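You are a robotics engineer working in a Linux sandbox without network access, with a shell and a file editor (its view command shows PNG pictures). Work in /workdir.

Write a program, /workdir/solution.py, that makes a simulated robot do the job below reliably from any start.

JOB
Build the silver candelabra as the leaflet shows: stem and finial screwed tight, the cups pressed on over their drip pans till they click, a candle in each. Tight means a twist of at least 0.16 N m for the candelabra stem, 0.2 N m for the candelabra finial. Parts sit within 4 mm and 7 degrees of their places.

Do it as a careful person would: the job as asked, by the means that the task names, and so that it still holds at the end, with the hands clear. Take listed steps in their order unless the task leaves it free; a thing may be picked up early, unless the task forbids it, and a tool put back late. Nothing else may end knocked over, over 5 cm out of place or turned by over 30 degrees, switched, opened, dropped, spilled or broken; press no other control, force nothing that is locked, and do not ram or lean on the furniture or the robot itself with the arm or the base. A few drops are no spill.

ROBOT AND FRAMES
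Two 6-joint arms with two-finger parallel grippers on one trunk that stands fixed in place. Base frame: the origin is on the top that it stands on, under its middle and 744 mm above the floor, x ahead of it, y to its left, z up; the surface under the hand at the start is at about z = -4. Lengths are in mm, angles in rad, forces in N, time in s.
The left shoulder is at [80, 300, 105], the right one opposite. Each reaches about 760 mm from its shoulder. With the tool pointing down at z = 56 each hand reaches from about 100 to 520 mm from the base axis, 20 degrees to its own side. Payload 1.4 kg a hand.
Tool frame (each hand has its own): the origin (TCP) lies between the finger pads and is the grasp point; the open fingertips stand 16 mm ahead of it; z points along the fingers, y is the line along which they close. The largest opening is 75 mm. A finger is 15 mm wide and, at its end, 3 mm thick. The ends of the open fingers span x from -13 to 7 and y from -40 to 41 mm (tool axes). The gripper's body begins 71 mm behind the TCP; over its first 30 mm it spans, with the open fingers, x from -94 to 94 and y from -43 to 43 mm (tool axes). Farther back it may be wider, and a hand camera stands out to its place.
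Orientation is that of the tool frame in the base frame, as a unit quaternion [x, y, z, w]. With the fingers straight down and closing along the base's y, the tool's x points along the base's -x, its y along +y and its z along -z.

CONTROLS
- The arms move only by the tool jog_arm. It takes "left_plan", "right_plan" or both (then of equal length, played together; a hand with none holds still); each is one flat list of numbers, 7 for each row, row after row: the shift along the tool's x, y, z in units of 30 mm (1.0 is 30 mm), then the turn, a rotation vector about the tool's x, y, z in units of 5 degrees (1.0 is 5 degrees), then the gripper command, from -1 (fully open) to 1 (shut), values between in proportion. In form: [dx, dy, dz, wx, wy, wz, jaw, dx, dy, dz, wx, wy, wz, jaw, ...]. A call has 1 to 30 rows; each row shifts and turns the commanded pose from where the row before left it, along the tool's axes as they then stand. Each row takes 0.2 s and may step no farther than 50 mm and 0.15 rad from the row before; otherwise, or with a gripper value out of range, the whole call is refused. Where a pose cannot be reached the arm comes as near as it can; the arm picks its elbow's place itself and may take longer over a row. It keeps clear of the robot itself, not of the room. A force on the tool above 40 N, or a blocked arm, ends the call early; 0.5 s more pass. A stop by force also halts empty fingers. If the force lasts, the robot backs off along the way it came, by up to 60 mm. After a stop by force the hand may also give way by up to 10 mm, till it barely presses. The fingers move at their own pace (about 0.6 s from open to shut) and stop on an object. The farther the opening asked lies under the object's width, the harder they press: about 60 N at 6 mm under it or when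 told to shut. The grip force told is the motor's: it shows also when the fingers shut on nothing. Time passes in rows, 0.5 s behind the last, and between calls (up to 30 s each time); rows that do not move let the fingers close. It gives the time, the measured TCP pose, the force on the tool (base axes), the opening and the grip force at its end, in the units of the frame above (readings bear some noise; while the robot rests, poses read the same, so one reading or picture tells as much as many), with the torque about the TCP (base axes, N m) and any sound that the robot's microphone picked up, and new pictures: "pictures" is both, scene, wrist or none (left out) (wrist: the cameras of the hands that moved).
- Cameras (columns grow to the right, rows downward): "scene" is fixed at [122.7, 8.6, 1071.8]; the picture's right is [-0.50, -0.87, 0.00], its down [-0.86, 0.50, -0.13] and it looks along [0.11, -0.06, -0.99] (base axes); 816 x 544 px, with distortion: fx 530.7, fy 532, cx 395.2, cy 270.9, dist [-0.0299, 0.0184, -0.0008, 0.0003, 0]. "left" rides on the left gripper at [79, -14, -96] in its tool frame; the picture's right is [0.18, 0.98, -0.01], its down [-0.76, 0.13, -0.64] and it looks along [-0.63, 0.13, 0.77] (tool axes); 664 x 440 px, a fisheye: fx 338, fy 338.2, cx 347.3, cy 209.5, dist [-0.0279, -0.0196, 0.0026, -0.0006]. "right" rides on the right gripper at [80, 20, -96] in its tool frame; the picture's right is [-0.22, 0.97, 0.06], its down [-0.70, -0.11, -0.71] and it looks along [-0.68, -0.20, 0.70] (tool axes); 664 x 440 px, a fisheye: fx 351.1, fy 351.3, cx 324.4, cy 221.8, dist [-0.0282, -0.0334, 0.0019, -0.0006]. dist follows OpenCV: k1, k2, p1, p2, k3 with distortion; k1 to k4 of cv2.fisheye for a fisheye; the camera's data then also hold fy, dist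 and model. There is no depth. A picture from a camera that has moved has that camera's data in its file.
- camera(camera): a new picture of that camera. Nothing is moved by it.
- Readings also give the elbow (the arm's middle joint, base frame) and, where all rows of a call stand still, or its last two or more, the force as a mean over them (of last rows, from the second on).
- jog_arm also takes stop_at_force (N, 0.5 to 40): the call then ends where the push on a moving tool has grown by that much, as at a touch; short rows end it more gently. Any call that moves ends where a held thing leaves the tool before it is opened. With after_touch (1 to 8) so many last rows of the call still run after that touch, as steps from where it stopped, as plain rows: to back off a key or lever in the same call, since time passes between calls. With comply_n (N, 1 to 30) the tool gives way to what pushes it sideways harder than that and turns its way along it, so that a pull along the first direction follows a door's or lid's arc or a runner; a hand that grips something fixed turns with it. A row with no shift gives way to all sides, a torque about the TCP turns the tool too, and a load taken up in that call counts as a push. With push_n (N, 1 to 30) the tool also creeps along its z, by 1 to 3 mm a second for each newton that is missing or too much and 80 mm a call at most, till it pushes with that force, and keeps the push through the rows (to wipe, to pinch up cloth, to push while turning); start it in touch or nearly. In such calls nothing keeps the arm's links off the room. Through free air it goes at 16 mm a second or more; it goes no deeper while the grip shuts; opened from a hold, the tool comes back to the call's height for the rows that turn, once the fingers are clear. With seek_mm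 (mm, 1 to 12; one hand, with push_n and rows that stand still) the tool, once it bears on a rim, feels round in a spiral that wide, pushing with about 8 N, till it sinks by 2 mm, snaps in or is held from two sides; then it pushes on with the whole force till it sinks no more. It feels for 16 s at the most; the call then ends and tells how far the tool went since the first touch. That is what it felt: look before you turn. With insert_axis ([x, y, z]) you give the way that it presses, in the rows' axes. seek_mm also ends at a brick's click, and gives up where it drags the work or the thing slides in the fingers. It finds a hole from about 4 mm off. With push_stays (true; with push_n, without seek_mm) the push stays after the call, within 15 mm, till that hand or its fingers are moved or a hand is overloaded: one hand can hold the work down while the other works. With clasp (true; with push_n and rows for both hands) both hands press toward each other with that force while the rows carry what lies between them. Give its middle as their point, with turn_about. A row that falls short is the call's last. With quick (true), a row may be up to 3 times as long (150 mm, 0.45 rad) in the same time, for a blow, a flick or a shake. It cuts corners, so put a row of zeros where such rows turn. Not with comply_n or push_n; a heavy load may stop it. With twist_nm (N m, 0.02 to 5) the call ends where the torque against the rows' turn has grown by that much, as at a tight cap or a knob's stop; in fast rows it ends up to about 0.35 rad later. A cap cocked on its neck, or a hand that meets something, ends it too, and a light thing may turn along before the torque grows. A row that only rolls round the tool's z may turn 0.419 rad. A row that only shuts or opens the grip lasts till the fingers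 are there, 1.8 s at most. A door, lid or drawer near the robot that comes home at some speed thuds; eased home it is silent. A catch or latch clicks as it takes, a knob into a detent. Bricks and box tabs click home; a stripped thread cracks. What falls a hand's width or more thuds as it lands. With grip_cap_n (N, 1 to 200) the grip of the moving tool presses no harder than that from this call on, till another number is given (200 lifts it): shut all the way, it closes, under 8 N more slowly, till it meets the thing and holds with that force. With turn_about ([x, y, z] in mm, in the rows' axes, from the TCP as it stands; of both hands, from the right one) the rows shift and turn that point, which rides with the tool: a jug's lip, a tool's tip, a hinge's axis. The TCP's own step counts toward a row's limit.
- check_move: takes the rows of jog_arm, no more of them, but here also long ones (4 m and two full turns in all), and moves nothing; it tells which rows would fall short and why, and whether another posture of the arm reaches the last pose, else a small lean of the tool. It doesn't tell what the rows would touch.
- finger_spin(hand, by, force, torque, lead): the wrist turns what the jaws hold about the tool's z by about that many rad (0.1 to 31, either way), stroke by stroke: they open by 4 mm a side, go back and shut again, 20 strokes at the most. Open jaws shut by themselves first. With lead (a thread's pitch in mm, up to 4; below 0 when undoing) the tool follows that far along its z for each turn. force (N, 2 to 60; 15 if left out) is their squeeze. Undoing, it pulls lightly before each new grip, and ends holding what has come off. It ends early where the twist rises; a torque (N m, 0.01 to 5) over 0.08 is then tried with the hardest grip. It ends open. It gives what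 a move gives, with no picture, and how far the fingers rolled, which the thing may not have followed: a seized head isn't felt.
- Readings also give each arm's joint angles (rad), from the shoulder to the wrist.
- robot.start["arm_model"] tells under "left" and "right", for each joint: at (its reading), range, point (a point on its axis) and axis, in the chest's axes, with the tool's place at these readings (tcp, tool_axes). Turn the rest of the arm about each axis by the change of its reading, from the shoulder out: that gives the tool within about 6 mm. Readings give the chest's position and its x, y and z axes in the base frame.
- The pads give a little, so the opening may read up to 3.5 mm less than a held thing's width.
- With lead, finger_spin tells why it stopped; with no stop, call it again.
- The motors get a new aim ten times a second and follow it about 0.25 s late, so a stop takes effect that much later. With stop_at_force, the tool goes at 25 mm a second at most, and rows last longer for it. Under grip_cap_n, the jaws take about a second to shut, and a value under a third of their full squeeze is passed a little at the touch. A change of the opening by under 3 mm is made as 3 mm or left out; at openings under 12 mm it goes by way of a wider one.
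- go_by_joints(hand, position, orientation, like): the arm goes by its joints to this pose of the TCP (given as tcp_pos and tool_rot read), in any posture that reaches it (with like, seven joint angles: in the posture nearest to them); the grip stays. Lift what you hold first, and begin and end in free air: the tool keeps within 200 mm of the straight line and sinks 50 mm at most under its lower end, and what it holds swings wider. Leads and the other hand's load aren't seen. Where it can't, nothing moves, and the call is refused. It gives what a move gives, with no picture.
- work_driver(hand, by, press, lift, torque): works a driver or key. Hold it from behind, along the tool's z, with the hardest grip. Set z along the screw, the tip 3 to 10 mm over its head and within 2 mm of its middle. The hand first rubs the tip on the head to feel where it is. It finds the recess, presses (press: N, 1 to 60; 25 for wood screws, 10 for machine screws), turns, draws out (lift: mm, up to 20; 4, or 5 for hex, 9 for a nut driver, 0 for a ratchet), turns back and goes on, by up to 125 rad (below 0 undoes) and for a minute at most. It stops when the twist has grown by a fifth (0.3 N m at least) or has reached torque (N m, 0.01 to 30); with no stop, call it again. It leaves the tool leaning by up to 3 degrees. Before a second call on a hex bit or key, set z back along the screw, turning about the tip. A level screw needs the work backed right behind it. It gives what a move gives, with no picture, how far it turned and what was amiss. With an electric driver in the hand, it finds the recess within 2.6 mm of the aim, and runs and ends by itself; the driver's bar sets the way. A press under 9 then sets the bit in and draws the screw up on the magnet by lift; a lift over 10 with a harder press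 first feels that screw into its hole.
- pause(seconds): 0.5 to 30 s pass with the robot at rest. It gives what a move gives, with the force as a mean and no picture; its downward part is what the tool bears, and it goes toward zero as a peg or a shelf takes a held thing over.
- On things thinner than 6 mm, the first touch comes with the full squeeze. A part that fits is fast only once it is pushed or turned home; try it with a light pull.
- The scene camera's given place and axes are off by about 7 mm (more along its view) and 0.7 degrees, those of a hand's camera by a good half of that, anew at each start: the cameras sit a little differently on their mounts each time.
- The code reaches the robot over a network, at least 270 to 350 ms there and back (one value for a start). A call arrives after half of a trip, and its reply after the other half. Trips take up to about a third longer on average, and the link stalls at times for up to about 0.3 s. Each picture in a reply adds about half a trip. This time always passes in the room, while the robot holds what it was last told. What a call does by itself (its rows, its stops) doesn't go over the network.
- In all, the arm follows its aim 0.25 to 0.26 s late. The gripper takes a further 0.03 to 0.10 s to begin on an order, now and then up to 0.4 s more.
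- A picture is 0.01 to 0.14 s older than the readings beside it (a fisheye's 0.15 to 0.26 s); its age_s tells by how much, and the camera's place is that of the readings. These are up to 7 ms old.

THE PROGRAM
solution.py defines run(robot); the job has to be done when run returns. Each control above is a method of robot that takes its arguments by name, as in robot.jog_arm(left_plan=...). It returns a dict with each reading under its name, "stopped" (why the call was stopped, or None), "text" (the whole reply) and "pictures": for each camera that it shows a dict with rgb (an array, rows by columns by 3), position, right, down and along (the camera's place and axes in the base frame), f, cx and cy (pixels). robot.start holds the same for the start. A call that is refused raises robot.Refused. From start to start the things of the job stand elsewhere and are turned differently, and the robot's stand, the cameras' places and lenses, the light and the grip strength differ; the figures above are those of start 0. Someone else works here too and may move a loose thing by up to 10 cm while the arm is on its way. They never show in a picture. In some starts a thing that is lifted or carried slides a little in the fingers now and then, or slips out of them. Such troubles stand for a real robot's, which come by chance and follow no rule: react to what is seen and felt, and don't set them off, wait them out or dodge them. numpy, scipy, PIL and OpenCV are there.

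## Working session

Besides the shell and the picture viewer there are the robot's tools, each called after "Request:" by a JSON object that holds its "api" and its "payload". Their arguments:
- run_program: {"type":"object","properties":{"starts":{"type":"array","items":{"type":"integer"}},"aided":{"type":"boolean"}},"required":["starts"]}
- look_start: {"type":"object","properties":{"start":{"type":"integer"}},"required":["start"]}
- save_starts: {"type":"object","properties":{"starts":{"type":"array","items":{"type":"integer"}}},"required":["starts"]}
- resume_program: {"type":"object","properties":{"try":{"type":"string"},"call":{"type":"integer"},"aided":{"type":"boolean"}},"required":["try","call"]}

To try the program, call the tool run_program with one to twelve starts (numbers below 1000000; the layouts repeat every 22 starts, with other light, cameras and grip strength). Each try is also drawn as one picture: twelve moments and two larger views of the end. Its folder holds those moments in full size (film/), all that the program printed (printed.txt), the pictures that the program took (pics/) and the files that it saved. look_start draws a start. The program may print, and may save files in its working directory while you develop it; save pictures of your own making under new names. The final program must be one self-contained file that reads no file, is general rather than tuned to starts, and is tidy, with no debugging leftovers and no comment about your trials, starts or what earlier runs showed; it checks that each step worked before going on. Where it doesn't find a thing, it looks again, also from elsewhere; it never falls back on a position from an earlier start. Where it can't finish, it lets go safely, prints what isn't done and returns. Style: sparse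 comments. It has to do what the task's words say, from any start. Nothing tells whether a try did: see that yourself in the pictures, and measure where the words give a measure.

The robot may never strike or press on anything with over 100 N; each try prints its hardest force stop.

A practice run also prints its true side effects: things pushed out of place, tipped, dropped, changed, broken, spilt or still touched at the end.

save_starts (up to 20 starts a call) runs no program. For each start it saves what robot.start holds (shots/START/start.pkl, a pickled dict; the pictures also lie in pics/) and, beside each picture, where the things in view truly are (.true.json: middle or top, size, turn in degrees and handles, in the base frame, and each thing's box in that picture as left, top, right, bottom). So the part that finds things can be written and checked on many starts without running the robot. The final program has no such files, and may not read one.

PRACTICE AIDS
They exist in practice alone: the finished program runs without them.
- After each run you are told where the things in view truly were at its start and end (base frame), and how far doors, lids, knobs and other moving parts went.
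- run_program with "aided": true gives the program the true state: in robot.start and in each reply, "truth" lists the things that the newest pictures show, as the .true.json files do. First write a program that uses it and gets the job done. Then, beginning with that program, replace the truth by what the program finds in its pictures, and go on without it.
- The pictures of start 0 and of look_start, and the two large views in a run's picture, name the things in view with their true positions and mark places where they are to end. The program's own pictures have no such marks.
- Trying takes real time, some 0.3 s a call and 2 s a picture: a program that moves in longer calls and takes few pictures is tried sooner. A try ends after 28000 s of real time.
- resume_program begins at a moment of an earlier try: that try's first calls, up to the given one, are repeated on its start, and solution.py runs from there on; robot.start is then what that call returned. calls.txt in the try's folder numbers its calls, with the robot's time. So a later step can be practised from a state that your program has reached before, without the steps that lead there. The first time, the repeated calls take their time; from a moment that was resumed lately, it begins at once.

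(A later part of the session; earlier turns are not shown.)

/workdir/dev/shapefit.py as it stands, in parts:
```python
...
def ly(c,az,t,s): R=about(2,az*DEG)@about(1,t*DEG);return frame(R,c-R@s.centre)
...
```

```bash
cd /workdir && cat src/*.py
```

```text
"""Builds the candelabra: stem, hub, finial, arms, drip pans, cups, candles."""
import cv2
import numpy as np
from scipy import ndimage
from scipy.spatial.transform import Rotation

DEG = np.pi / 180
UP = np.array([0.0, 0.0, 1.0])
SIDE = {"left": -1.0, "right": 1.0}


class Failed(Exception):
    """A step did not work out."""


# ---------------------------------------------------------------- geometry

def unit(v):
    v = np.asarray(v, float)
    return v / (np.linalg.norm(v, axis=-1, keepdims=True) + 1e-12)


def norm(v):
    return np.linalg.norm(v, axis=-1)


def rotation(v):
    return Rotation.from_rotvec(v).as_matrix()


def rotvec(R):
    return Rotation.from_matrix(R).as_rotvec()


def about(axis, angle):
    """Rotation matrices about the x, y or z axis (0, 1, 2)."""
    angle = np.asarray(angle, float)
    i, j = (axis + 1) % 3, (axis + 2) % 3
    R = np.zeros(angle.shape + (3, 3))
    R[..., axis, axis] = 1
    R[..., i, i] = R[..., j, j] = np.cos(angle)
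    R[..., j, i] = np.sin(angle)
    R[..., i, j] = -R[..., j, i]
    return R


def frame(R=np.eye(3), p=(0, 0, 0)):
    R, p = np.asarray(R, float), np.asarray(p, float)
    T = np.zeros(np.broadcast_shapes(R.shape[:-2], p.shape[:-1]) + (4, 4))
    T[..., :3, :3], T[..., :3, 3], T[..., 3, 3] = R, p, 1
    return T


def inv(T):
    R = np.swapaxes(T[..., :3, :3], -1, -2)
    return frame(R, -(R @ T[..., :3, 3:])[..., 0])


def apply(T, P):
    P = np.asarray(P, float)
    if P.ndim == 1:
        return T[..., :3, :3] @ P + T[..., :3, 3]
    return P @ np.swapaxes(T[..., :3, :3], -1, -2) + T[..., None, :3, 3]


def shifted(T, v):
    return frame(p=v) @ T


def turned(T, R, centre):
    return frame(R, centre - R @ centre) @ T


def between(a, b):
    """The smallest rotation that takes direction a to direction b."""
    c = np.cross(a, b)
    return rotation(unit(c) * np.arctan2(norm(c), np.dot(a, b)))


def tilt(T):
    return np.arccos(np.clip(T[..., 2, 2], -1, 1))


def heading(v):
    return np.arctan2(v[..., 1], v[..., 0])


def wrap(a, period=2 * np.pi):
    return (a + period / 2) % period - period / 2


# ---------------------------------------------------------------- shapes

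class Field:
    """Signed distance to a plane figure, or distance to an open line."""
    STEP = 0.25

    def __init__(self, loops, closed=True):
        points = np.concatenate(loops)
        self.low = points.min(0) - 8
        self.size = ((points.max(0) + 8 - self.low) / self.STEP).astype(int)
        mask = np.zeros(self.size, np.uint8)
        drawn = [np.round((a - self.low)[:, ::-1] / self.STEP).astype(np.int32) for a in loops]
        if closed:
            cv2.fillPoly(mask, drawn, 1)
        else:
            cv2.polylines(mask, drawn, False, 1)
        inside = np.maximum(cv2.distanceTransform(mask, cv2.DIST_L2, 0) - 1, 0)
        self.grid = (cv2.distanceTransform(1 - mask, cv2.DIST_L2, 0) - inside) * self.STEP

    def __call__(self, a, b):
        a, b = (a - self.low[0]) / self.STEP + 0.5, (b - self.low[1]) / self.STEP + 0.5
        i, j = np.clip(a, 0, self.size[0] - 1), np.clip(b, 0, self.size[1] - 1)
        return self.grid[i.astype(int), j.astype(int)] + np.hypot(a - i, b - j) * self.STEP


def along(a, b, step):
    n = max(1, int(round(norm(b - a) / step)))
    return a + (b - a) * ((np.arange(n) + 0.5) / n)[:, None]


def columns(*parts):
    rows = max(len(a) for a in parts if np.ndim(a) == 2)
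    return np.hstack([np.broadcast_to(a, (rows, np.shape(a)[-1])) for a in parts])


# A solid is (distance function, rings, creases). A ring is centre, axis, radius and
# slope of a round surface; a crease is point, tangent and the two faces' normals.

def lathe(profile, x=0.0, step=1.5):
    """A turned solid from its (radius, height) outline, bottom first."""
    P = np.array(profile, float)
    field = Field([np.vstack([P, P[::-1] * [-1, 1]])])
    normals = unit(np.diff(P, axis=0))[:, ::-1] * [1, -1]
    rings, creases = [], []
    for a, b, n in zip(P, P[1:], normals):
        if n[0] > 0.15:
            r, z = along(a, b, step).T
            rings.append(columns([x, 0], z[:, None], UP, r[:, None], [n[1] / n[0]]))
    for (r, z), m, n in zip(P[1:], normals, normals[1:]):
        if m @ n < np.cos(24 * DEG) and r > 1:
            t = np.linspace(0, 2 * np.pi, int(2 * np.pi * r / step) + 4, endpoint=False)
            e = np.c_[np.cos(t), np.sin(t), 0 * t]
            creases.append(columns(e * r + [x, 0, z], np.cross(UP, e), e * m[0] + UP * m[1], e * n[0] + UP * n[1]))
    return lambda X: field(np.hypot(X[..., 0] - x, X[..., 1]), X[..., 2]), rings, creases


def prism(loops, low, high, step=1.5):
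    """An upright prism; outlines run anticlockwise, holes clockwise."""
    loops = [np.array(a, float) for a in loops]
    field, creases = Field(loops), []
    for loop in loops:
        P = np.c_[loop, np.zeros(len(loop))]
        T = unit(np.roll(P, -1, 0) - P)
        N = np.cross(T, UP)
        for a, b, t, n, before in zip(P, np.roll(P, -1, 0), T, N, np.roll(N, 1, 0)):
            creases.append(columns(along(a, b, step) + UP * low, t, n, -UP))
            creases.append(columns(along(a, b, step) + UP * high, t, n, UP))
            if n @ before < 0.7:
                creases.append(columns(along(a + UP * low, a + UP * high, step), UP, n, before))

    def distance(X):
        return np.maximum(field(X[..., 0], X[..., 1]), np.maximum(low - X[..., 2], X[..., 2] - high))
    return distance, [], creases


def tube(path, radius, step=1.5):
    """A round rod along an (x, z) path."""
    path = np.array(path, float)
    field = Field([path], closed=False)
    P = np.insert(path, 1, 0, axis=1)
    rings = [columns(along(a, b, step), unit(b - a), [radius, 0]) for a, b in zip(P, P[1:])]
    return lambda X: np.hypot(field(X[..., 0], X[..., 2]), X[..., 1]) - radius, rings, []


def square(half, x=0.0):
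    return np.array([[1, -1], [1, 1], [-1, 1], [-1, -1]]) * half + [x, 0]


def arc(radius, start, end, count):
    t = np.linspace(start, end, count) * DEG
    return radius * np.c_[np.cos(t), np.sin(t)]


class Shape:
    def __init__(self, *solids):
        self.fields = [s[0] for s in solids]
        self.rings = np.vstack([np.zeros((0, 8))] + [r for s in solids for r in s[1]])
        creases = np.vstack([c for s in solids for c in s[2]])
        self.creases = creases[self.distance(creases[:, :3]) > -0.6]
        c, a, r = self.rings[:, :3], self.rings[:, 3:6], self.rings[:, 6:7]
        skin = [c + r * (np.cos(t) * np.cross(a, [0, 1, 0]) + [0, np.sin(t), 0]) for t in np.arange(16) * np.pi / 8]
        self.skin = np.vstack(skin + [self.creases[:, :3]])
        self.sparse = self.skin[np.unique(np.round(self.skin / 6), axis=0, return_index=True)[1]]
        self.centre = (self.skin.min(0) + self.skin.max(0)) / 2
        self.radius = norm(self.skin - self.centre).max()

    def distance(self, X):
        return np.min([f(X) for f in self.fields], axis=0)

    def hides(self, P, eye, slack=-0.35):
        """Which of the points lie behind this shape as seen from the eye."""
        d = unit(eye - P)
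        nearest = ((self.centre - P) * d).sum(1)
        close = (norm(P + d * nearest[:, None] - self.centre) < self.radius + 2) & (nearest > -self.radius)
        t = np.maximum(nearest[close, None] - self.radius, 1) + np.arange(0, 2 * self.radius, 1.5)
        close[close] = self.distance(P[close, None] + d[close, None] * t[..., None]).min(1) < slack
        return close

    def edges(self, eye, thin=1):
        """Visible outline and crease points, with their tangents and weights."""
        rings, creases = self.rings[::thin], self.creases[::thin]
        c, a, r, s = rings[:, :3], rings[:, 3:6], rings[:, 6:7], rings[:, 7:8]
        height = ((eye - c) * a).sum(1, keepdims=True)
        across = eye - c - height * a
        cos = (r - s * height) / (norm(across)[:, None] + 1e-9)
        has = np.abs(cos[:, 0]) < 0.98
        sin = np.sqrt(np.maximum(1 - cos ** 2, 0))
        P, T = [], []
        for sign in (-1, 1):
            e = cos * unit(across) + sign * sin * np.cross(a, unit(across))
            P.append((c + r * e)[has])
            T.append(unit(a - s * e)[has])
        look = unit(eye - creases[:, :3])
        m, n = creases[:, 6:9], creases[:, 9:]
        fm, fn = (m * look).sum(1), (n * look).sum(1)
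        seen = np.maximum(fm, fn) > 0
        inner = np.where((m * n).sum(1) < 0.6, 0.7, 0.35)
        weight = np.r_[np.ones(2 * has.sum()), np.where(fm * fn < 0, 1, inner)[seen]]
        P, T = np.vstack(P + [creases[seen, :3]]), np.vstack(T + [creases[seen, 3:6]])
        free = ~self.hides(P, eye)
        return P[free], T[free], weight[free]


# ---------------------------------------------------------------- fitting shapes to pictures

def edge_profiles(view, P, T, reach):
    """How much of an edge there is at each step across the projected model edges."""
    uv = view.project(P)
    tangent = view.project(P + 0.5 * T) - uv
    length = norm(tangent) * norm(P - view.eye) / (0.5 * view.f[0])
    n = unit(tangent)[:, ::-1] * [1, -1]
    t = np.arange(-reach, reach + 0.01, 0.5)
    at = (uv[:, None] + n[:, None] * t[:, None]).astype(np.float32)
    S = cv2.remap(view.tensor(), at[..., 0], at[..., 1], cv2.INTER_LINEAR)
    aligned = S[..., 1] * (n[:, :1] ** 2 - n[:, 1:] ** 2) + S[..., 2] * 2 * n[:, :1] * n[:, 1:]
    g = cv2.GaussianBlur(np.sqrt(np.maximum(S[..., 0] + aligned, 0) / 2), (5, 1), 1.0)
    before, after = np.roll(g, 1, 1), np.roll(g, -1, 1)
    peak = (g > before) & (g >= after)
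    peak[:, :2] = peak[:, -2:] = False
    i, j = np.nonzero(peak)
    top, a, b = g[i, j], before[i, j], after[i, j]
    place = 2 * (j + (a - b) / (2 * (a + b - 2 * top)))
    strength = np.clip(aligned[i, j] / (S[i, j, 0] + 1e-9), 0, 1) ** 3 * top ** 1.5 / (top ** 1.5 + 1)
    peaks = np.zeros((len(P), 2 * len(t) - 1), np.float32)
    peaks[i, np.round(place).astype(int)] = strength
    return peaks, n, length, S[:, len(t) // 2, 3] > 0.5


def spread(peaks, sigma):
    """Each peak widened to a bell of that many pixels."""
    out = peaks.copy()
    for k in range(1, min(int(10 * sigma) + 1, peaks.shape[1])):
        bell = peaks * np.float32(np.exp(-0.5 * (k / 4 / sigma) ** 2))
        np.maximum(out[:, k:], bell[:, :-k], out=out[:, k:])
        np.maximum(out[:, :-k], bell[:, k:], out=out[:, :-k])
    return out


def visible_edges(view, bodies, others=(), thin=1):
    """Edges of the (shape, pose) bodies that the view can see."""
    found = []
    for k, (shape, pose) in enumerate(bodies):
        P, T, w = shape.edges(apply(inv(pose), view.eye), thin)
        P, T = apply(pose, P), T @ pose[:3, :3].T
        for m, (other, where) in enumerate([*bodies, *others]):
            if m != k:
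                back = inv(where)
                free = ~other.hides(apply(back, P), apply(back, view.eye), -0.35 if m < len(bodies) else 1.0)
                P, T, w = P[free], T[free], w[free]
        found.append((P, T, w))
    return [np.concatenate(a) for a in zip(*found)]


def displaced(pose, d, centre):
    return shifted(turned(pose, rotation(d[3:]), centre), d[:3])


def freedom(shift, turn, axes=np.eye(3)):
    """Likely errors of a pose: mm along and degrees about the axes."""
    sigma = np.r_[np.broadcast_to(shift, 3), np.broadcast_to(turn, 3) * DEG]
    return (np.kron(np.eye(2), axes) * sigma)[:, sigma > 0]


def fit(views, group, pose, free, others=(), centre=None, stages=(2.0, 1.2, 0.8, 0.7), thin=1):
    """Fits a rigid group of (shape, offset) to the views. Returns the pose and a score of 0 to 1."""
    if isinstance(group, Shape):
        group = [(group, np.eye(4))]
    if centre is None:
        centre = np.mean([apply(offset, shape.centre) for shape, offset in group], axis=0)
    rng, size = np.random.default_rng(0), free.shape[1]
    x, score = np.zeros(size), 0.0
    for stage, sigma in enumerate(stages):
        now = displaced(pose, free @ x, apply(pose, centre))
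        reach = (24, 10, 6)[min(stage, 2)] if size else 4
        tables, rates, weights = [], [], []
        for view in views:
            bodies = [(shape, now @ offset) for shape, offset in group]
            P, T, w = visible_edges(view, bodies, [*others, *view.clutter], thin * (2 if sigma > 1 else 1))
            if not len(P):
                continue
            peaks, n, length, seen = edge_profiles(view, P, T, reach)
            grad = np.stack([((view.project(P + e / 2) - view.project(P - e / 2)) * n).sum(1) for e in np.eye(3)], 1)
            tables.append(peaks[seen])
            rates.append((np.c_[grad, np.cross(P - apply(now, centre), grad)] @ free)[seen])
            weights.append((w * np.minimum(length, 1))[seen])
        if sum(map(len, weights)) < 8:
            return pose, 0.0
        table, J, w = spread(np.vstack(tables), sigma), np.vstack(rates), np.concatenate(weights)
        w, J = (w / w.sum()).astype(np.float32), (4 * J.T).astype(np.float32)
        first = np.arange(len(w), dtype=np.int32) * table.shape[1]

        def support(steps):
            at = np.clip(steps.astype(np.float32) @ J + (4 * reach + 0.5), 0, 8 * reach).astype(np.int32)
            return table.ravel()[at + first] @ w

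        # An annealed swarm, whose steps move the edges by about the same amount in all directions.
        swarm = np.zeros((1, size))
        stiffness = (J * w) @ J.T / 16
        for pixels in np.geomspace(reach / 4, sigma / 10, 9) if size else ():
            shake = np.linalg.cholesky(np.linalg.inv(stiffness / pixels ** 2 + np.eye(size) * reach / 4 / pixels))
            trial = swarm[rng.integers(len(swarm), size=500)] + rng.standard_normal((500, size)) @ shake.T
            trial = np.vstack([swarm, trial])
            swarm = trial[np.argsort(0.003 * ((trial + x) ** 2).sum(1) - support(trial))[:25]]
        x, score = x + swarm[0], float(support(swarm[:1])[0])
    return displaced(pose, free @ x, apply(pose, centre)), score


def evidence(views, group, pose, others=()):
    return fit(views, group, pose, np.zeros((6, 0)), others, stages=(0.8,))[1]
```

```bash
cd /workdir && cat dev/cal.py dev/ba.py dev/lib.py dev/shapefit.py dev/sfm.py dev/mont.py tools_truth.py
```

```text
import time
from ba import *
D=np.radians(1)
def finger_mask(v):
    m=np.ones(v.img.shape[:2],np.uint8)
    if v.h=='scene': return m
    w=v.e[v.h+'_opening']/2
    for s in (-1,1):
        P=np.array([[x,s*(w+y),z] for x,y,z in [(10,-5,21),(10,9,21),(-12,-5,21),(-12,9,21),(12,-5,-72),(12,36,-60),(-90,-5,-62),(-90,36,-62)]])
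        P=np.concatenate([P[:,None]*t+P[None]*(1-t) for t in (.25,.5)]).reshape(-1,3)
        cv2.fillConvexPoly(m,cv2.convexHull(v.pix((P-v.mp)@v.mR).astype(np.int32)),0)
    m[335:,100:580]=0
    return m
def prep(v):
    if v.h!='scene':
        p,R=pose(v.e,v.h);v.q=ik(v.h,p,R);v.mp=R.T@(v.p-p);v.mR=R.T@v.R;v.g=grav(v.h,v.q)
        v.lag=(v.e['qc']-v.q)/D if v.e['h']==v.h else np.zeros(6)
    v.p0,v.R0=v.p,v.R
    im=v.img.astype(np.float32);L=np.log(cv2.GaussianBlur(im,(0,0),1.5)+8)
    v.ok=finger_mask(v)&(cv2.erode(v.img.max(-1),np.ones((5,5)))>6)
    warm=L[...,2]-L[...,0]
    v.wood=cv2.erode(((warm>0.1)&(L[...,2]>4.5)).astype(np.uint8)&v.ok,np.ones((5,5)))
    v.layers=np.dstack([np.log(im[...,0]+.5*im[...,1]+12),v.ok,v.wood]).astype(np.float32)
def flat(v,z,res,wood):
    xs=np.arange(-60,720,8.);ys=np.arange(-860,700,8.)
    X=(np.stack(np.broadcast_arrays(xs[:,None],ys[None,:],z),-1)-v.p)@v.R;n=np.linalg.norm(X,axis=-1)
    good=((X[...,2]/n>0.45)&((v.p[2]-z)/n>0.45)).astype(np.float32)
    uv=cv2.resize(np.dstack([v.pix(X),good]).astype(np.float32),None,fx=8/res,fy=8/res,interpolation=cv2.INTER_LINEAR)
    src=v.layers if v.h=='scene' else cv2.GaussianBlur(v.layers,(0,0),res*.55)
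    o=cv2.remap(src,uv[...,0],uv[...,1],cv2.INTER_LINEAR);m=((o[...,2 if wood else 1]>.98)&(uv[...,2]>.99)).astype(np.float32)
    g=o[...,0]*m;B=lambda a,s:cv2.GaussianBlur(a,(0,0),s)
    hp=(B(g,.8)/(B(m,.8)+1e-6)-B(g,4)/(B(m,4)+1e-6))*m
    hp/=np.sqrt(B(hp*hp,4)/(B(m,4)+1e-6)+1e-4)
    return hp,m
def match(A,B,res,half,rad):
    (a,ma),(b,mb)=A,B;k=2*half+1
    both=cv2.blur(ma*mb,(k,k));e=half+rad;out=[]
    I,J=np.nonzero(both[e:-e:half+2,e:-e:half+2]>.8);sel=np.random.default_rng(0).permutation(len(I))[:80]
    for i,j in zip(I[sel]*(half+2)+e,J[sel]*(half+2)+e):
        c=cv2.matchTemplate(b[i-e:i+e+1,j-e:j+e+1],a[i-half:i+half+1,j-half:j+half+1],cv2.TM_CCORR_NORMED)
        _,top,_,(y,x)=cv2.minMaxLoc(c)
        if top<.55 or not(0<x<2*rad and 0<y<2*rad): continue
        c=c[x-1:x+2,y-1:y+2].astype(float);xy=(c[2,2]+c[0,0]-c[0,2]-c[2,0])/4
        H=-np.array([[c[0,1]+c[2,1]-2*top,xy],[xy,c[1,0]+c[1,2]-2*top]]);g=np.array([c[2,1]-c[0,1],c[1,2]-c[1,0]])/2
        w,U=np.linalg.eigh(H);w=np.maximum(w,.005);d=np.clip(U@(U.T@g/w),-1,1)+[x-rad,y-rad]
        pa=(np.array([i,j])+.5)*res+[-64,-864]
        out.append((pa,pa+d*res,(U*np.sqrt(np.maximum(w-.02,.001)*2/(1.05-top))).T/res))
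    return [np.array(x) for x in zip(*out)]
def solve2(V,M,f,sig,x,it):
    n=len(V)
    for sc in it:
        P,z=f(x);G=np.zeros((6*n,len(x)))
        for a in range(len(x)):
            y=x.copy();y[a]+=sig[a]*1e-3
            Q,z1=f(y,a)
            for i,pr in enumerate(Q):
                if pr is None: continue
                Dm=pr[1]@P[i][1].T
                G[6*i:6*i+6,a]=np.r_[pr[0]-P[i][0]-[0,0,z1-z],Dm[2,1],Dm[0,2],Dm[1,0]]/(sig[a]*1e-3)
        H=np.zeros((6*n,6*n));g=np.zeros(6*n);rs=resid(V,M,P,z);al=[]
        for (i,j,da,db,S),r in zip(M,rs):
            J=np.concatenate([jac(*P[i],da,z),-jac(*P[j],db,z)],-1)
            J[:,:,2]-=r*.5/(P[i][0][2]-z);J[:,:,8]-=r*.5/(P[j][0][2]-z)
            J=S@J;r=(S@r[...,None])[...,0];W=1/(1+(r**2).sum(1)/sc**2)**2;al.append(np.c_[r,r[:,1]/np.linalg.norm(S[:,1],axis=1)])
            ix=np.r_[6*i:6*i+6,6*j:6*j+6];Jw=(J*W[:,None,None]).reshape(-1,12);H[np.ix_(ix,ix)]+=Jw.T@J.reshape(-1,12);g[ix]+=Jw.T@r.ravel()
        A=G.T@H@G+np.diag(1/sig**2);x=x-np.linalg.solve(A,G.T@g+x/sig**2)
    al=np.concatenate(al);print('n',len(al),'res',np.median(np.abs(al),0))
    return x,np.sqrt(np.diag(np.linalg.inv(A)))
def calibrate(V,zsig=6,z0=-5,free=.15):
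    for v in V: prep(v)
    N=55
    def f(x,a=None):
        o=[]
        for i,v in enumerate(V):
            if a is not None and a>=N and (a-N)//6!=i: o.append(None);continue
            if v.h=='scene': o.append((v.p0+x[48:51],Ro.from_rotvec(x[51:54]*D).as_matrix()@v.R0));continue
            y=x[:24] if v.h=='left' else x[24:48]
            p,R=fk(v.h,v.q+D*(y[:6]+y[12:18]*v.g+y[18:24]*v.lag+x[N+6*i:N+6+6*i]))
            o.append((p+R@(v.mp+y[6:9]),R@Ro.from_rotvec(y[9:12]*D).as_matrix()@v.mR))
        return o,z0+x[54]
    s=[1,1,1,2.5,2.5,2.5]+[2.5]*3+[.3]*3+[1e-4,.1,.2,1,1,2]+[.4]*6
    sig=np.array(s+s+[5,5,8,.5,.5,.5,zsig]+[free]*6*len(V));x=np.zeros(len(sig))
    for res,wood,half,rad,it in ((4,False,10,10,(20,10,5,3,2)),(2,True,12,5,(10,5,3,2)),(1,True,14,3,(5,3,2,2))):
        t=time.time();z=z0+x[54];F=[flat(v,z,res,wood) for v in V];k=int(8/res);S=np.array([m[::k,::k].ravel() for _,m in F]);O=S@S.T;M=[]
        np.fill_diagonal(O,0);pairs=set()
        for i in range(len(V)):
            c=[j for j in np.argsort(-O[i]) if O[i,j]>100];c=c[:3]+c[3::max(1,len(c)//5)]
            pairs|={(min(i,j),max(i,j)) for j in c}
        for i,j in pairs:
            if V[i].h==V[j].h=='scene': continue
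            m=match(F[i],F[j],res,half,rad)
            if m and len(m[0])>4:
                d=[(np.c_[p,np.full(len(p),z)]-v.p)@v.R for p,v in ((m[0],V[i]),(m[1],V[j]))];M.append((i,j,*d,m[2]))
        x,sd=solve2(V,M,f,sig,x,it)
        for v,(p,R) in zip(V,f(x)[0]): v.p,v.R=p,R
        print('t %.1f'%(time.time()-t),len(M))
    print('L',x[:24]);print('R',x[24:48]);print('sd',sd[24:48]);print('S',x[48:55],sd[48:55])
    e=x[N:].reshape(-1,6)
    for h in SG:
        I=[i for i,v in enumerate(V) if v.h==h and v.e['h']==h];print(h,e[I].std(0),sd[N:].reshape(-1,6)[I].mean(0))
    return x
if __name__=='__main__':
    d=sys.argv[1];V=[v for v in load(d) if int(v.file[2:5])>=int(sys.argv[2])]
    x=calibrate(V);pickle.dump((x,{v.file:(v.p,v.R) for v in V}),open(d+'/cal.pkl','wb'))
import sys,pickle;sys.path.insert(0,'/workdir/dev')
from sfm import *
def frames(h,q):
    sg=SG[h];B=rz(sg*q[0]);a1=q[1];a2=a1+q[2]-np.pi/2;a3=a2+q[3]-np.pi/2
    b=np.array([60,-300*sg,105.]);s=b+B@[20,0,0];e=s+B@ry(a1)@[0,0,264];w=e+B@ry(a2)@[245,0,60];W=w+B@ry(a3)@[0,0,-74]
    p,R=fk(h,q);n=B[:,1]
    return [b,s,e,w,W,W],[np.array([0,0,sg]),n,n,n,-sg*(B@ry(a3))[:,0],sg*R[:,2]],p,R
def grav(h,q):
    P,A,p,R=frames(h,q);C=[P[0],(P[1]+P[2])/2,(P[2]+P[3])/2,(P[3]+P[4])/2,P[4]+R@[0,0,10],P[4]+R@[20,0,80]];m=[0,1.47,.98,.47,.4,.7]
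    return np.array([sum(np.cross(C[k]-P[i],[0,0,-9.81e-3*m[k]])@A[i] for k in range(i,6)) for i in range(6)])
def resid(V,M,poses,z):
    out=[]
    for i,j,da,db,w in M:
        X=[]
        for (p,R),d in ((poses[i],da),(poses[j],db)):
            d=d@R.T;X.append(p[:2]+d[:,:2]*((z-p[2])/d[:,2])[:,None])
        out.append(X[0]-X[1])
    return out
def jac(p,R,d,z):
    d=d@R.T;t=(z-p[2])/d[:,2];r=d*t[:,None];n=len(d)
    Pm=np.zeros((n,2,3));Pm[:,0,0]=Pm[:,1,1]=1;Pm[:,:,2]=-d[:,:2]/d[:,2:]
    return np.concatenate([Pm,np.cross(r[:,None,:],Pm)],-1)
def solve(V,M,f,sig,z,it=8):
    x=np.zeros(len(sig));n=len(V)
    for k in range(it):
        P=f(x);G=np.zeros((6*n,len(x)))
        for a in range(len(x)):
            y=x.copy();y[a]+=sig[a]*1e-3
            Q=f(y,a)
            for i,pr in enumerate(Q):
                if pr is None: continue
                D=pr[1]@P[i][1].T
                G[6*i:6*i+6,a]=np.r_[pr[0]-P[i][0],D[2,1],D[0,2],D[1,0]]/(sig[a]*1e-3)
        H=np.zeros((6*n,6*n));g=np.zeros(6*n);rs=resid(V,M,P,z);sc=max(0.7,20/3**k)
        for (i,j,da,db,w),r in zip(M,rs):
            J=np.concatenate([jac(*P[i],da,z),-jac(*P[j],db,z)],-1);W=w/(1+(r**2).sum(1)/sc**2)
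            J[:,:,2]-=r*.5/(P[i][0][2]-z);J[:,:,8]-=r*.5/(P[j][0][2]-z)
            ix=np.r_[6*i:6*i+6,6*j:6*j+6];H[np.ix_(ix,ix)]+=np.einsum('n,nai,naj->ij',W,J,J);g[ix]+=np.einsum('n,nai,na->i',W,J,r)
        A=G.T@H@G+np.diag(1/sig**2);x-=np.linalg.solve(A,G.T@g+x/sig**2)
    r=np.linalg.norm(np.concatenate(resid(V,M,f(x),z)),axis=1)
    print('res med %.3f p90 %.3f'%(np.median(r),np.percentile(r,90)))
    return x,np.sqrt(np.diag(np.linalg.inv(A)))
if __name__=='__main__':
    d=sys.argv[1];z=float(sys.argv[2]);V=load(d)
    M=[(i,j,V[i].local(a),V[j].local(b),1. if 'scene' in (V[i].h,V[j].h) else 2.) for i,j,a,b in pickle.load(open(d+'/M.pkl','rb')) if not V[i].h==V[j].h=='scene']
    for v in V:
        if v.h!='scene':
            p,R=pose(v.e,v.h);v.q=ik(v.h,p,R);v.mp=R.T@(v.p-p);v.mR=R.T@v.R;v.g=grav(v.h,v.q)
    D=np.radians(1)
    for mode in 'ABC':
        def f(x,a=None):
            o=[]
            for i,v in enumerate(V):
                if a is not None and a>=42 and (a-42)//6!=i: o.append(None);continue
                if v.h=='scene': o.append((v.p+x[36:39],Ro.from_rotvec(x[39:42]*D).as_matrix()@v.R));continue
                y=x[:18] if v.h=='left' else x[18:36]
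                p,R=fk(v.h,v.q+D*(y[:6]+y[12:18]*v.g+(x[42+6*i:48+6*i] if mode=='C' else 0)))
                o.append((p+R@(v.mp+y[6:9]),R@Ro.from_rotvec(y[9:12]*D).as_matrix()@v.mR))
            return o
        s=[1.5]*6+[2.5]*3+[.3]*3+([1e-4]*6 if mode=='A' else [1e-4,.2,.2,2,2,5])
        sig=np.array(s+s+[5,5,8,.5,.5,.5]+([.3]*6*len(V) if mode=='C' else []))
        x,sd=solve(V,M,f,sig,z)
        print(mode,'L',x[:18]);print('  R',x[18:36],'S',x[36:42])
    print('sd',sd[18:36])
    e=x[42:].reshape(-1,6)
    for h in SG:
        I=[i for i,v in enumerate(V) if v.h==h and v.e['h']==h];print(h,e[I].std(0),sd[42:].reshape(-1,6)[I].mean(0))
        S=np.array([np.sign(V[i].e['qc']-V[i].q) for i in I]);print(' dir',(S*e[I]).mean(0))
    pickle.dump((x,f(x)),open(d+'/ba.pkl','wb'))
import sys,pickle,time,glob;sys.path.insert(0,'/workdir/dev')
for f in ('00_head','20_shapes','30_fit'): exec(open(f'/workdir/src/{f}.py').read())
np.set_printoptions(precision=2,suppress=True,linewidth=170)
import cam
from grid import paste
def tensor(s):
    if not hasattr(s,'_t'):
        L=np.log(s.img.astype(np.float32)+25)
        lum=cv2.GaussianBlur(L.mean(-1),(0,0),.6);ch=cv2.GaussianBlur(np.dstack([L[...,2]-L[...,1],L[...,0]-L[...,1]]),(0,0),1.0)*np.float32([5,2.5])
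        C=np.dstack([lum,ch])/0.04
        gx=cv2.Scharr(C,cv2.CV_32F,1,0)/32;gy=cv2.Scharr(C,cv2.CV_32F,0,1)/32
        xx,yy,xy=(gx*gx).sum(-1),(gy*gy).sum(-1),(gx*gy).sum(-1)
        s._t=(np.dstack([xx+yy,xx-yy,2*xy,np.ones_like(xx)])*s.ok[...,None]).astype(np.float32)
    return s._t
cam.Cam.tensor=tensor;cam.Cam.project=cam.Cam.proj;cam.Cam.eye=property(lambda s:s.p);cam.Cam.clutter=[]
def overlay(v,bodies,n=390,half=None,P0=None,others=()):
    P,T,w=visible_edges(v,bodies,others)
    if P0 is None: P0=(P.min(0)+P.max(0))/2
    z=unit(P0-v.eye);x=unit(np.cross(z,v.R[:,1]));y=np.cross(z,x);Dd=norm(P0-v.eye)
    Q=P-v.eye;q=np.c_[Q@x,Q@y]*(Dd/(Q@z))[:,None]
    half=half or np.abs(q).max()*1.1
    g=np.linspace(-half,half,n);uv=v.project(P0+g[None,:,None]*x+g[:,None,None]*y).astype(np.float32)
    im=cv2.remap(v.img,uv[...,0],uv[...,1],cv2.INTER_CUBIC)
    for a,b in zip((q/half+1)/2*(n-1),w): cv2.circle(im,tuple(np.round(a*8).astype(int)),6,(0,0,255) if b==1 else (0,200,0),-1,cv2.LINE_AA,3)
    return im
from lib import *
V={v.file[:-4]:v for v in pickle.load(open('/workdir/dev/V0.pkl','rb'))}
def hub(p):
    R,ri,w,L,c,s,H=p;a=np.degrees(np.arcsin(w/R))
    q=np.vstack([[[L,-w],[L,w]],arc(R,a,90-a,4)]);rot=[about(2,k*np.pi/2)[:2,:2].T for k in range(4)]
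    return Shape(prism([np.vstack([q@r for r in rot]),arc(ri,345,0,24)]+[square(s,c)[::-1]@r for r in rot],0,H))
M=dict(
stem=(lambda p:Shape(lathe([(0,0),(p[0],0),(p[0],p[1]),(p[2],p[3]),(p[4],p[5]),(p[4],p[6]),(p[7],p[8]),(p[9],p[10]),(p[9],p[11]),(p[12],p[11]),(p[12],p[13]),(p[14],p[13]),(p[14],p[15]-1),(p[14]-1,p[15]),(0,p[15])])),[16,14,10,21,14.2,34,56,9,70,12,78,84,6.6,105,4,119]),
finial=(lambda p:Shape(lathe([(0,0),(p[0],0),(p[0],p[1]),(p[2],p[3]),(p[4],p[5]),(p[6],p[7]),(p[8],p[9]),(p[10],p[11]),(0,p[12])])),[11,15,7,22,13,34,13.5,47,4,59,5.5,63,68]),
cup=(lambda p:Shape(lathe([(0,0),(p[0],0),(p[1],p[2]),(p[3],p[4]),(p[5],p[6]),(p[7],p[8]),(p[7],p[9]),(p[10],p[11]),(p[12],p[11]),(10.5,p[11]-2),(10.5,20),(0,20)])),[7.5,9,4,8,7,8,11,13.5,17,36,14.2,38,11.5]),
arm=(lambda p:Shape(prism([square(p[0])],-p[1],1),prism([square(p[2])],0,p[3]),tube([(0,4)]+list(np.reshape(p[12:-1],(-1,2)))+[(p[5],p[-1]),(p[5],20)],p[4]),lathe([(0,p[6]),(p[4],p[6]),(p[7],p[8]),(p[7],p[9]),(p[10],p[9]),(p[10],p[11]),(0,p[11])],p[5])),[3.5,18,6,5,3.6,75,16,11,22,25,3.5,42, 2,19,10,26.5,22,25,31,12,41,-1,54,-5.5,67,-1,9]),
hub=(hub,[14,7,6.5,28,21.5,4,22]),
foot=(lambda p:Shape(lathe([(0,0),(p[0],0),(p[0],p[1]),(p[2],p[3]),(p[4],p[5]),(p[6],p[7]),(p[8],p[9]),(p[10],p[11]),(p[10],p[12]),(p[13],p[12]),(p[13],p[14]-1),(p[13]-1,p[14]),(0,p[14])],step=2)),[70,4,64,5,61,10,32,19,15,29,16,31,35,4,47]),
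pan=(lambda p:Shape(lathe([(p[0],0),(p[1],0),(p[2],p[3]),(p[2],11),(p[4],11),(p[4],p[5]),(p[1],p[6]),(p[0],p[6]),(p[0],0)])),[4,10,26,5,24.5,6,2]),
candle=(lambda p:Shape(lathe([(0,0),(p[0],0),(p[0],p[1]),(p[2],p[3]),(.8,p[3]),(.8,p[4]),(0,p[4])])),[10,72,3,86,94]))
def ly(c,az,t,s): R=about(2,az*DEG)@about(1,t*DEG);return frame(R,c-R@s.centre)
def armp(c,yaw,r,s): R=about(2,yaw*DEG)@about(0,r*DEG);return frame(R,c-R@s.centre)
INIT=dict(stem=lambda s:[ly([441,84,11],117,91,s)],finial=lambda s:[ly([158,278,9],-22,85,s)],cup=lambda s:[ly([227,-52,8],-56,85,s),ly([183,-120,9],-122,85,s)],
 arm=lambda s:[armp([220,199,11],-106,82,s),armp([308,127,9],5,97,s)],hub=lambda s:[frame(about(2,-159*DEG),[129,-17,-4])],foot=lambda s:[frame(p=[420,-33,-4])],pan=lambda s:[frame(p=[302,-203,12]),frame(p=[382,-200,12])],candle=lambda s:[frame(p=[307,-355,4])])
if __name__=='__main__':
  rows=[]
  for name in sys.argv[2:]:
    mk,p=M[name];p=np.array(p,float);s=mk(p);Ts=INIT[name](s);Vs=[]
    for T in Ts:
        c=apply(T,s.centre);W=[]
        for v in V.values():
            uv=v.project(c).astype(int)
            if v.h!='scene' and 20<uv[0]<640 and 10<uv[1]<330 and v.ok[uv[1],uv[0]] and v.wood.mean()>.08 and v.R[2,2]<-.3: W.append(v)
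        Vs.append(sorted(W,key=lambda v:norm(v.eye-c))[:6])
    fr=lambda a,b:freedom([a,a,0],0) if name in('foot','candle') else freedom(a,b)
    t=time.time();r=[fit(W,s,T,freedom(4,5) if name not in('foot','candle') else fr(4,0)) for W,T in zip(Vs,Ts)];Ts=[a for a,b in r];print(name,[b for a,b in r],time.time()-t)
    sc=lambda s,sg:sum(fit(W,s,T,np.zeros((6,0)),stages=(sg,))[1] for W,T in zip(Vs,Ts))
    for st in [1.5,.8,.5,.25,.25][:int(sys.argv[1])]:
        for i in range(len(p)):
            xs=np.array([-2,-1,0,1,2])*st*(.5 if p[i]<15 else 1);ys=[]
            for x in xs:
                q=p.copy();q[i]+=x;ys.append(sc(mk(q),.9)-.001*abs(x))
            p[i]+=xs[np.argmax(ys)]
        s=mk(p);r=[fit(W,s,T,fr(2,2)) for W,T in zip(Vs,Ts)];Ts=[a for a,b in r]
    print(name,[round(b,3) for a,b in r],p.round(2).tolist(),[(apply(T,s.centre),tilt(T)/DEG) for T in Ts])
    rows.append([overlay(v,[(s,Ts[0])],480) for v in Vs[0][:4]])
  paste(rows,f'/tmp/m_{sys.argv[2]}.png')
import sys,pickle;sys.path.insert(0,'/workdir/dev')
from kin import *;from cam import *
np.set_printoptions(precision=2,suppress=True,linewidth=170)
def load(d):
    V=[]
    for e in pickle.load(open(d+'/log.pkl','rb')):
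        for k,c in e['pics'].items():
            v=Cam(c);v.h=k;v.e=e;v.img=cv2.imread(d+'/'+c['file']);v.file=c['file'];V.append(v)
    return V
def ortho(v,z,res=1.0,box=(0,700,-700,700)):
    xs=np.arange(box[0],box[1],res);ys=np.arange(box[2],box[3],res)
    P=np.stack(np.broadcast_arrays(xs[:,None],ys[None,:],z),-1).astype(float)
    X=(P-v.p)@v.R;uv=v.pix(X).astype(np.float32);n=np.linalg.norm(X,axis=-1)
    o=cv2.remap(v.img,uv[...,0],uv[...,1],cv2.INTER_LINEAR)
    m=(X[...,2]/n>0.5)&((v.p[2]-z)/n>0.5)&(o.max(-1)>0)
    return o,m
if __name__=='__main__':
    d=sys.argv[1];z=float(sys.argv[2]);V=load(d);sift=cv2.SIFT_create(contrastThreshold=0.008,edgeThreshold=20)
    for i,v in enumerate(V):
        o,m=ortho(v,z)
        if i in (3,6,12,40): cv2.imwrite(f'/tmp/o{i}.png',o*m[...,None])
        g=cv2.cvtColor(o,cv2.COLOR_BGR2GRAY)
        m&=(o[...,2].astype(int)-o[...,0]>15)&(g>70)
        m=cv2.erode(m.astype(np.uint8),np.ones((9,9)))
        k,v.des=sift.detectAndCompute(o[...,0],m)
        v.xy=np.array([[a.pt[1],a.pt[0]-700,z] for a in k]).reshape(-1,3);v.uv=v.proj(v.xy)
    M=[];bf=cv2.BFMatcher()
    for i,a in enumerate(V):
        for j,b in enumerate(V[:i]):
            if len(a.xy)<10 or len(b.xy)<10: continue
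            mask=(np.linalg.norm(a.xy[:,None]-b.xy[None],axis=-1)<60).astype(np.uint8)
            mm=[m[0] for m in bf.knnMatch(a.des,b.des,2,mask) if len(m)==2 and m[0].distance<0.8*m[1].distance]
            if len(mm)<10: continue
            ia=np.array([m.queryIdx for m in mm]);ib=np.array([m.trainIdx for m in mm])
            H,inl=cv2.findHomography(a.xy[ia,:2],b.xy[ib,:2],cv2.RANSAC,1.5)
            if H is None or inl.sum()<12: continue
            inl=inl.ravel()>0;M.append((i,j,a.uv[ia[inl]],b.uv[ib[inl]]))
    print([len(v.xy) for v in V]);print([sum(len(m[2]) for m in M if i in m[:2]) for i in range(len(V))])
    pickle.dump(M,open(d+'/M.pkl','wb'))
import sys
from PIL import Image
def mont(files,cols=2,scale=1,out='/tmp/m.png'):
    I=[Image.open(f).convert('RGB') for f in files]
    I=[i.resize((int(i.width*scale),int(i.height*scale)),Image.LANCZOS) for i in I]
    w=max(i.width for i in I);h=max(i.height for i in I)
    W=Image.new('RGB',(w*cols,h*((len(I)+cols-1)//cols)))
    for k,i in enumerate(I): W.paste(i,((k%cols)*w,(k//cols)*h))
    W.save(out)
if __name__=='__main__': mont(sys.argv[3:],int(sys.argv[1]),float(sys.argv[2]))
import json,pickle,numpy as np
def truth(s):
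    T={}
    for c in ('scene','left','right'):
        for t in json.load(open(f'shots/{s}/pics/000_{c}.true.json'))['things']:
            T[(t['name'],tuple(t['centre']))]=t
    return list(T.values())
if __name__=='__main__':
    names={}
    for s in range(24):
        d=pickle.load(open(f'shots/{s}/start.pkl','rb'))
        T=truth(s)
        for t in T: names.setdefault(t['name'],set()).add(tuple(t['size']))
        o=[]
        for n in ('foot','stem','hub','finial','arm'):
            o.append(n[:3]+':'+' '.join('%d,%d/%d'%(t['centre'][0],t['centre'][1],t['tilt']) for t in T if t['name'].endswith(n)))
        print(s,[int(v) for v in d['right_tcp_pos']],[t['foot_top_z'][0] for t in T if t['name'].endswith('foot')],' '.join(o))
    print(names)
```

View /workdir/start0/pics/000_scene.png

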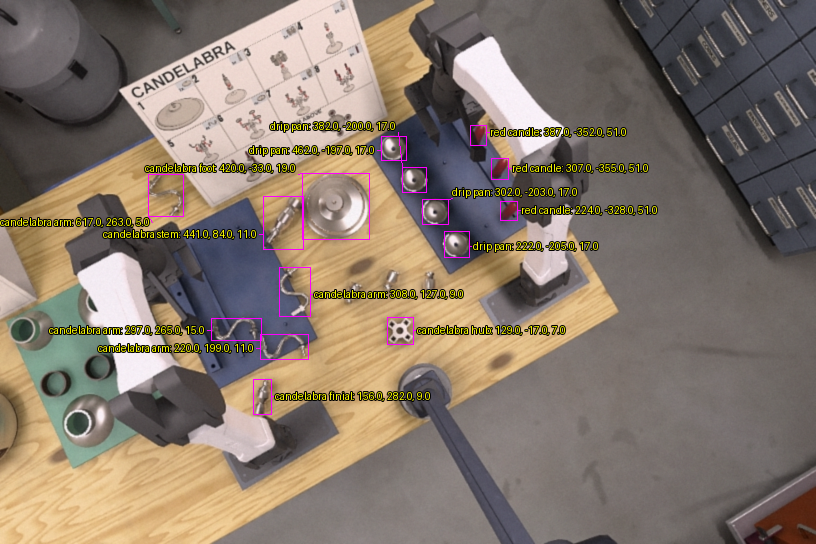

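```bash
cd /workdir/dev && cat grid.py && python3 - <<'E'
import re
s=open('shapefit.py').read()
s=s.replace("ly([158,278,9],-22,85,s)","ly([158,279,9],-42,86,s)")
s=s.replace("[7.5,9,4,8,7,8,11,13.5,17,36,14.2,38,11.5]","[7.5,9.3,4,8.3,8,8.3,13,13.5,20,39.5,14.8,42,11.4]")
s=s.replace("[10,72,3,86,94]","[10,82,3,92,98]")
open('shapefit.py','w').write(s)
E
(OMP_NUM_THREADS=1 python3 shapefit.py 4 finial cup > /tmp/a.txt &  OMP_NUM_THREADS=1 python3 shapefit.py 0 foot candle > /tmp/b.txt; wait); cat /tmp/a.txt /tmp/b.txt
```

```text
from cal import *
def sheet(v,o,ex,ey,xr,yr,s=8,step=5):
    xs=np.arange(xr[0],xr[1],1/s);ys=np.arange(yr[0],yr[1],1/s)
    uv=v.proj(np.array(o)+xs[None,:,None]*ex+ys[:,None,None]*ey).astype(np.float32)
    im=cv2.remap(v.img,uv[...,0],uv[...,1],cv2.INTER_CUBIC)
    for x in range(int(np.ceil(xr[0]/step))*step,xr[1],step):
        for y in range(int(np.ceil(yr[0]/step))*step,yr[1],step):
            cv2.circle(im,(int((x-xr[0])*s),int((y-yr[0])*s)),1,(0,0,255) if x%(2*step)==0 and y%(2*step)==0 else (255,100,0),-1)
        if x%(2*step)==0: cv2.putText(im,str(x),(int((x-xr[0])*s)-8,12),0,.45,(0,0,255))
    for y in range(int(np.ceil(yr[0]/step/2))*2*step,yr[1],2*step): cv2.putText(im,str(y),(0,int((y-yr[0])*s)+4),0,.45,(0,0,255))
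    return im
def paste(rows,out='/tmp/m.png'):
    R=[np.hstack([np.pad(i,((0,max(j.shape[0] for j in r)-i.shape[0]),(0,0),(0,0))) for i in r]) for r in rows]
    cv2.imwrite(out,np.vstack([np.pad(i,((0,0),(0,max(j.shape[1] for j in R)-i.shape[1]),(0,0))) for i in R]))
finial [0.21817834675312042] 0.30350446701049805
finial [0.28] [11.12, 14.0, 7.4, 20.4, 13.0, 34.0, 12.75, 46.75, 3.48, 57.7, 3.2, 61.25, 67.75] [(array([161.08, 282.86,   9.68]), np.float64(84.30983665188502))]
cup [0.25746017694473267, 0.09022623300552368] 0.4628758430480957
cup [0.315, 0.106] [7.1, 10.05, 4.0, 8.7, 7.25, 8.43, 13.28, 13.5, 21.5, 38.8, 14.8, 42.0, 11.38] [(array([226.69, -52.35,   9.17]), np.float64(75.99776872021474)), (array([ 177.42, -123.51,    9.99]), np.float64(84.33408370827328))]
foot [0.17530417442321777] 0.5043246746063232
foot [0.175] [70.0, 4.0, 64.0, 5.0, 61.0, 10.0, 32.0, 19.0, 15.0, 29.0, 16.0, 31.0, 35.0, 4.0, 47.0] [(array([424.79, -33.48,  19.5 ]), np.float64(0.0))]
candle [0.4437190294265747] 0.26198744773864746
candle [0.444] [10.0, 82.0, 3.0, 92.0, 98.0] [(array([ 306.11, -356.11,   52.62]), np.float64(0.0))]
```

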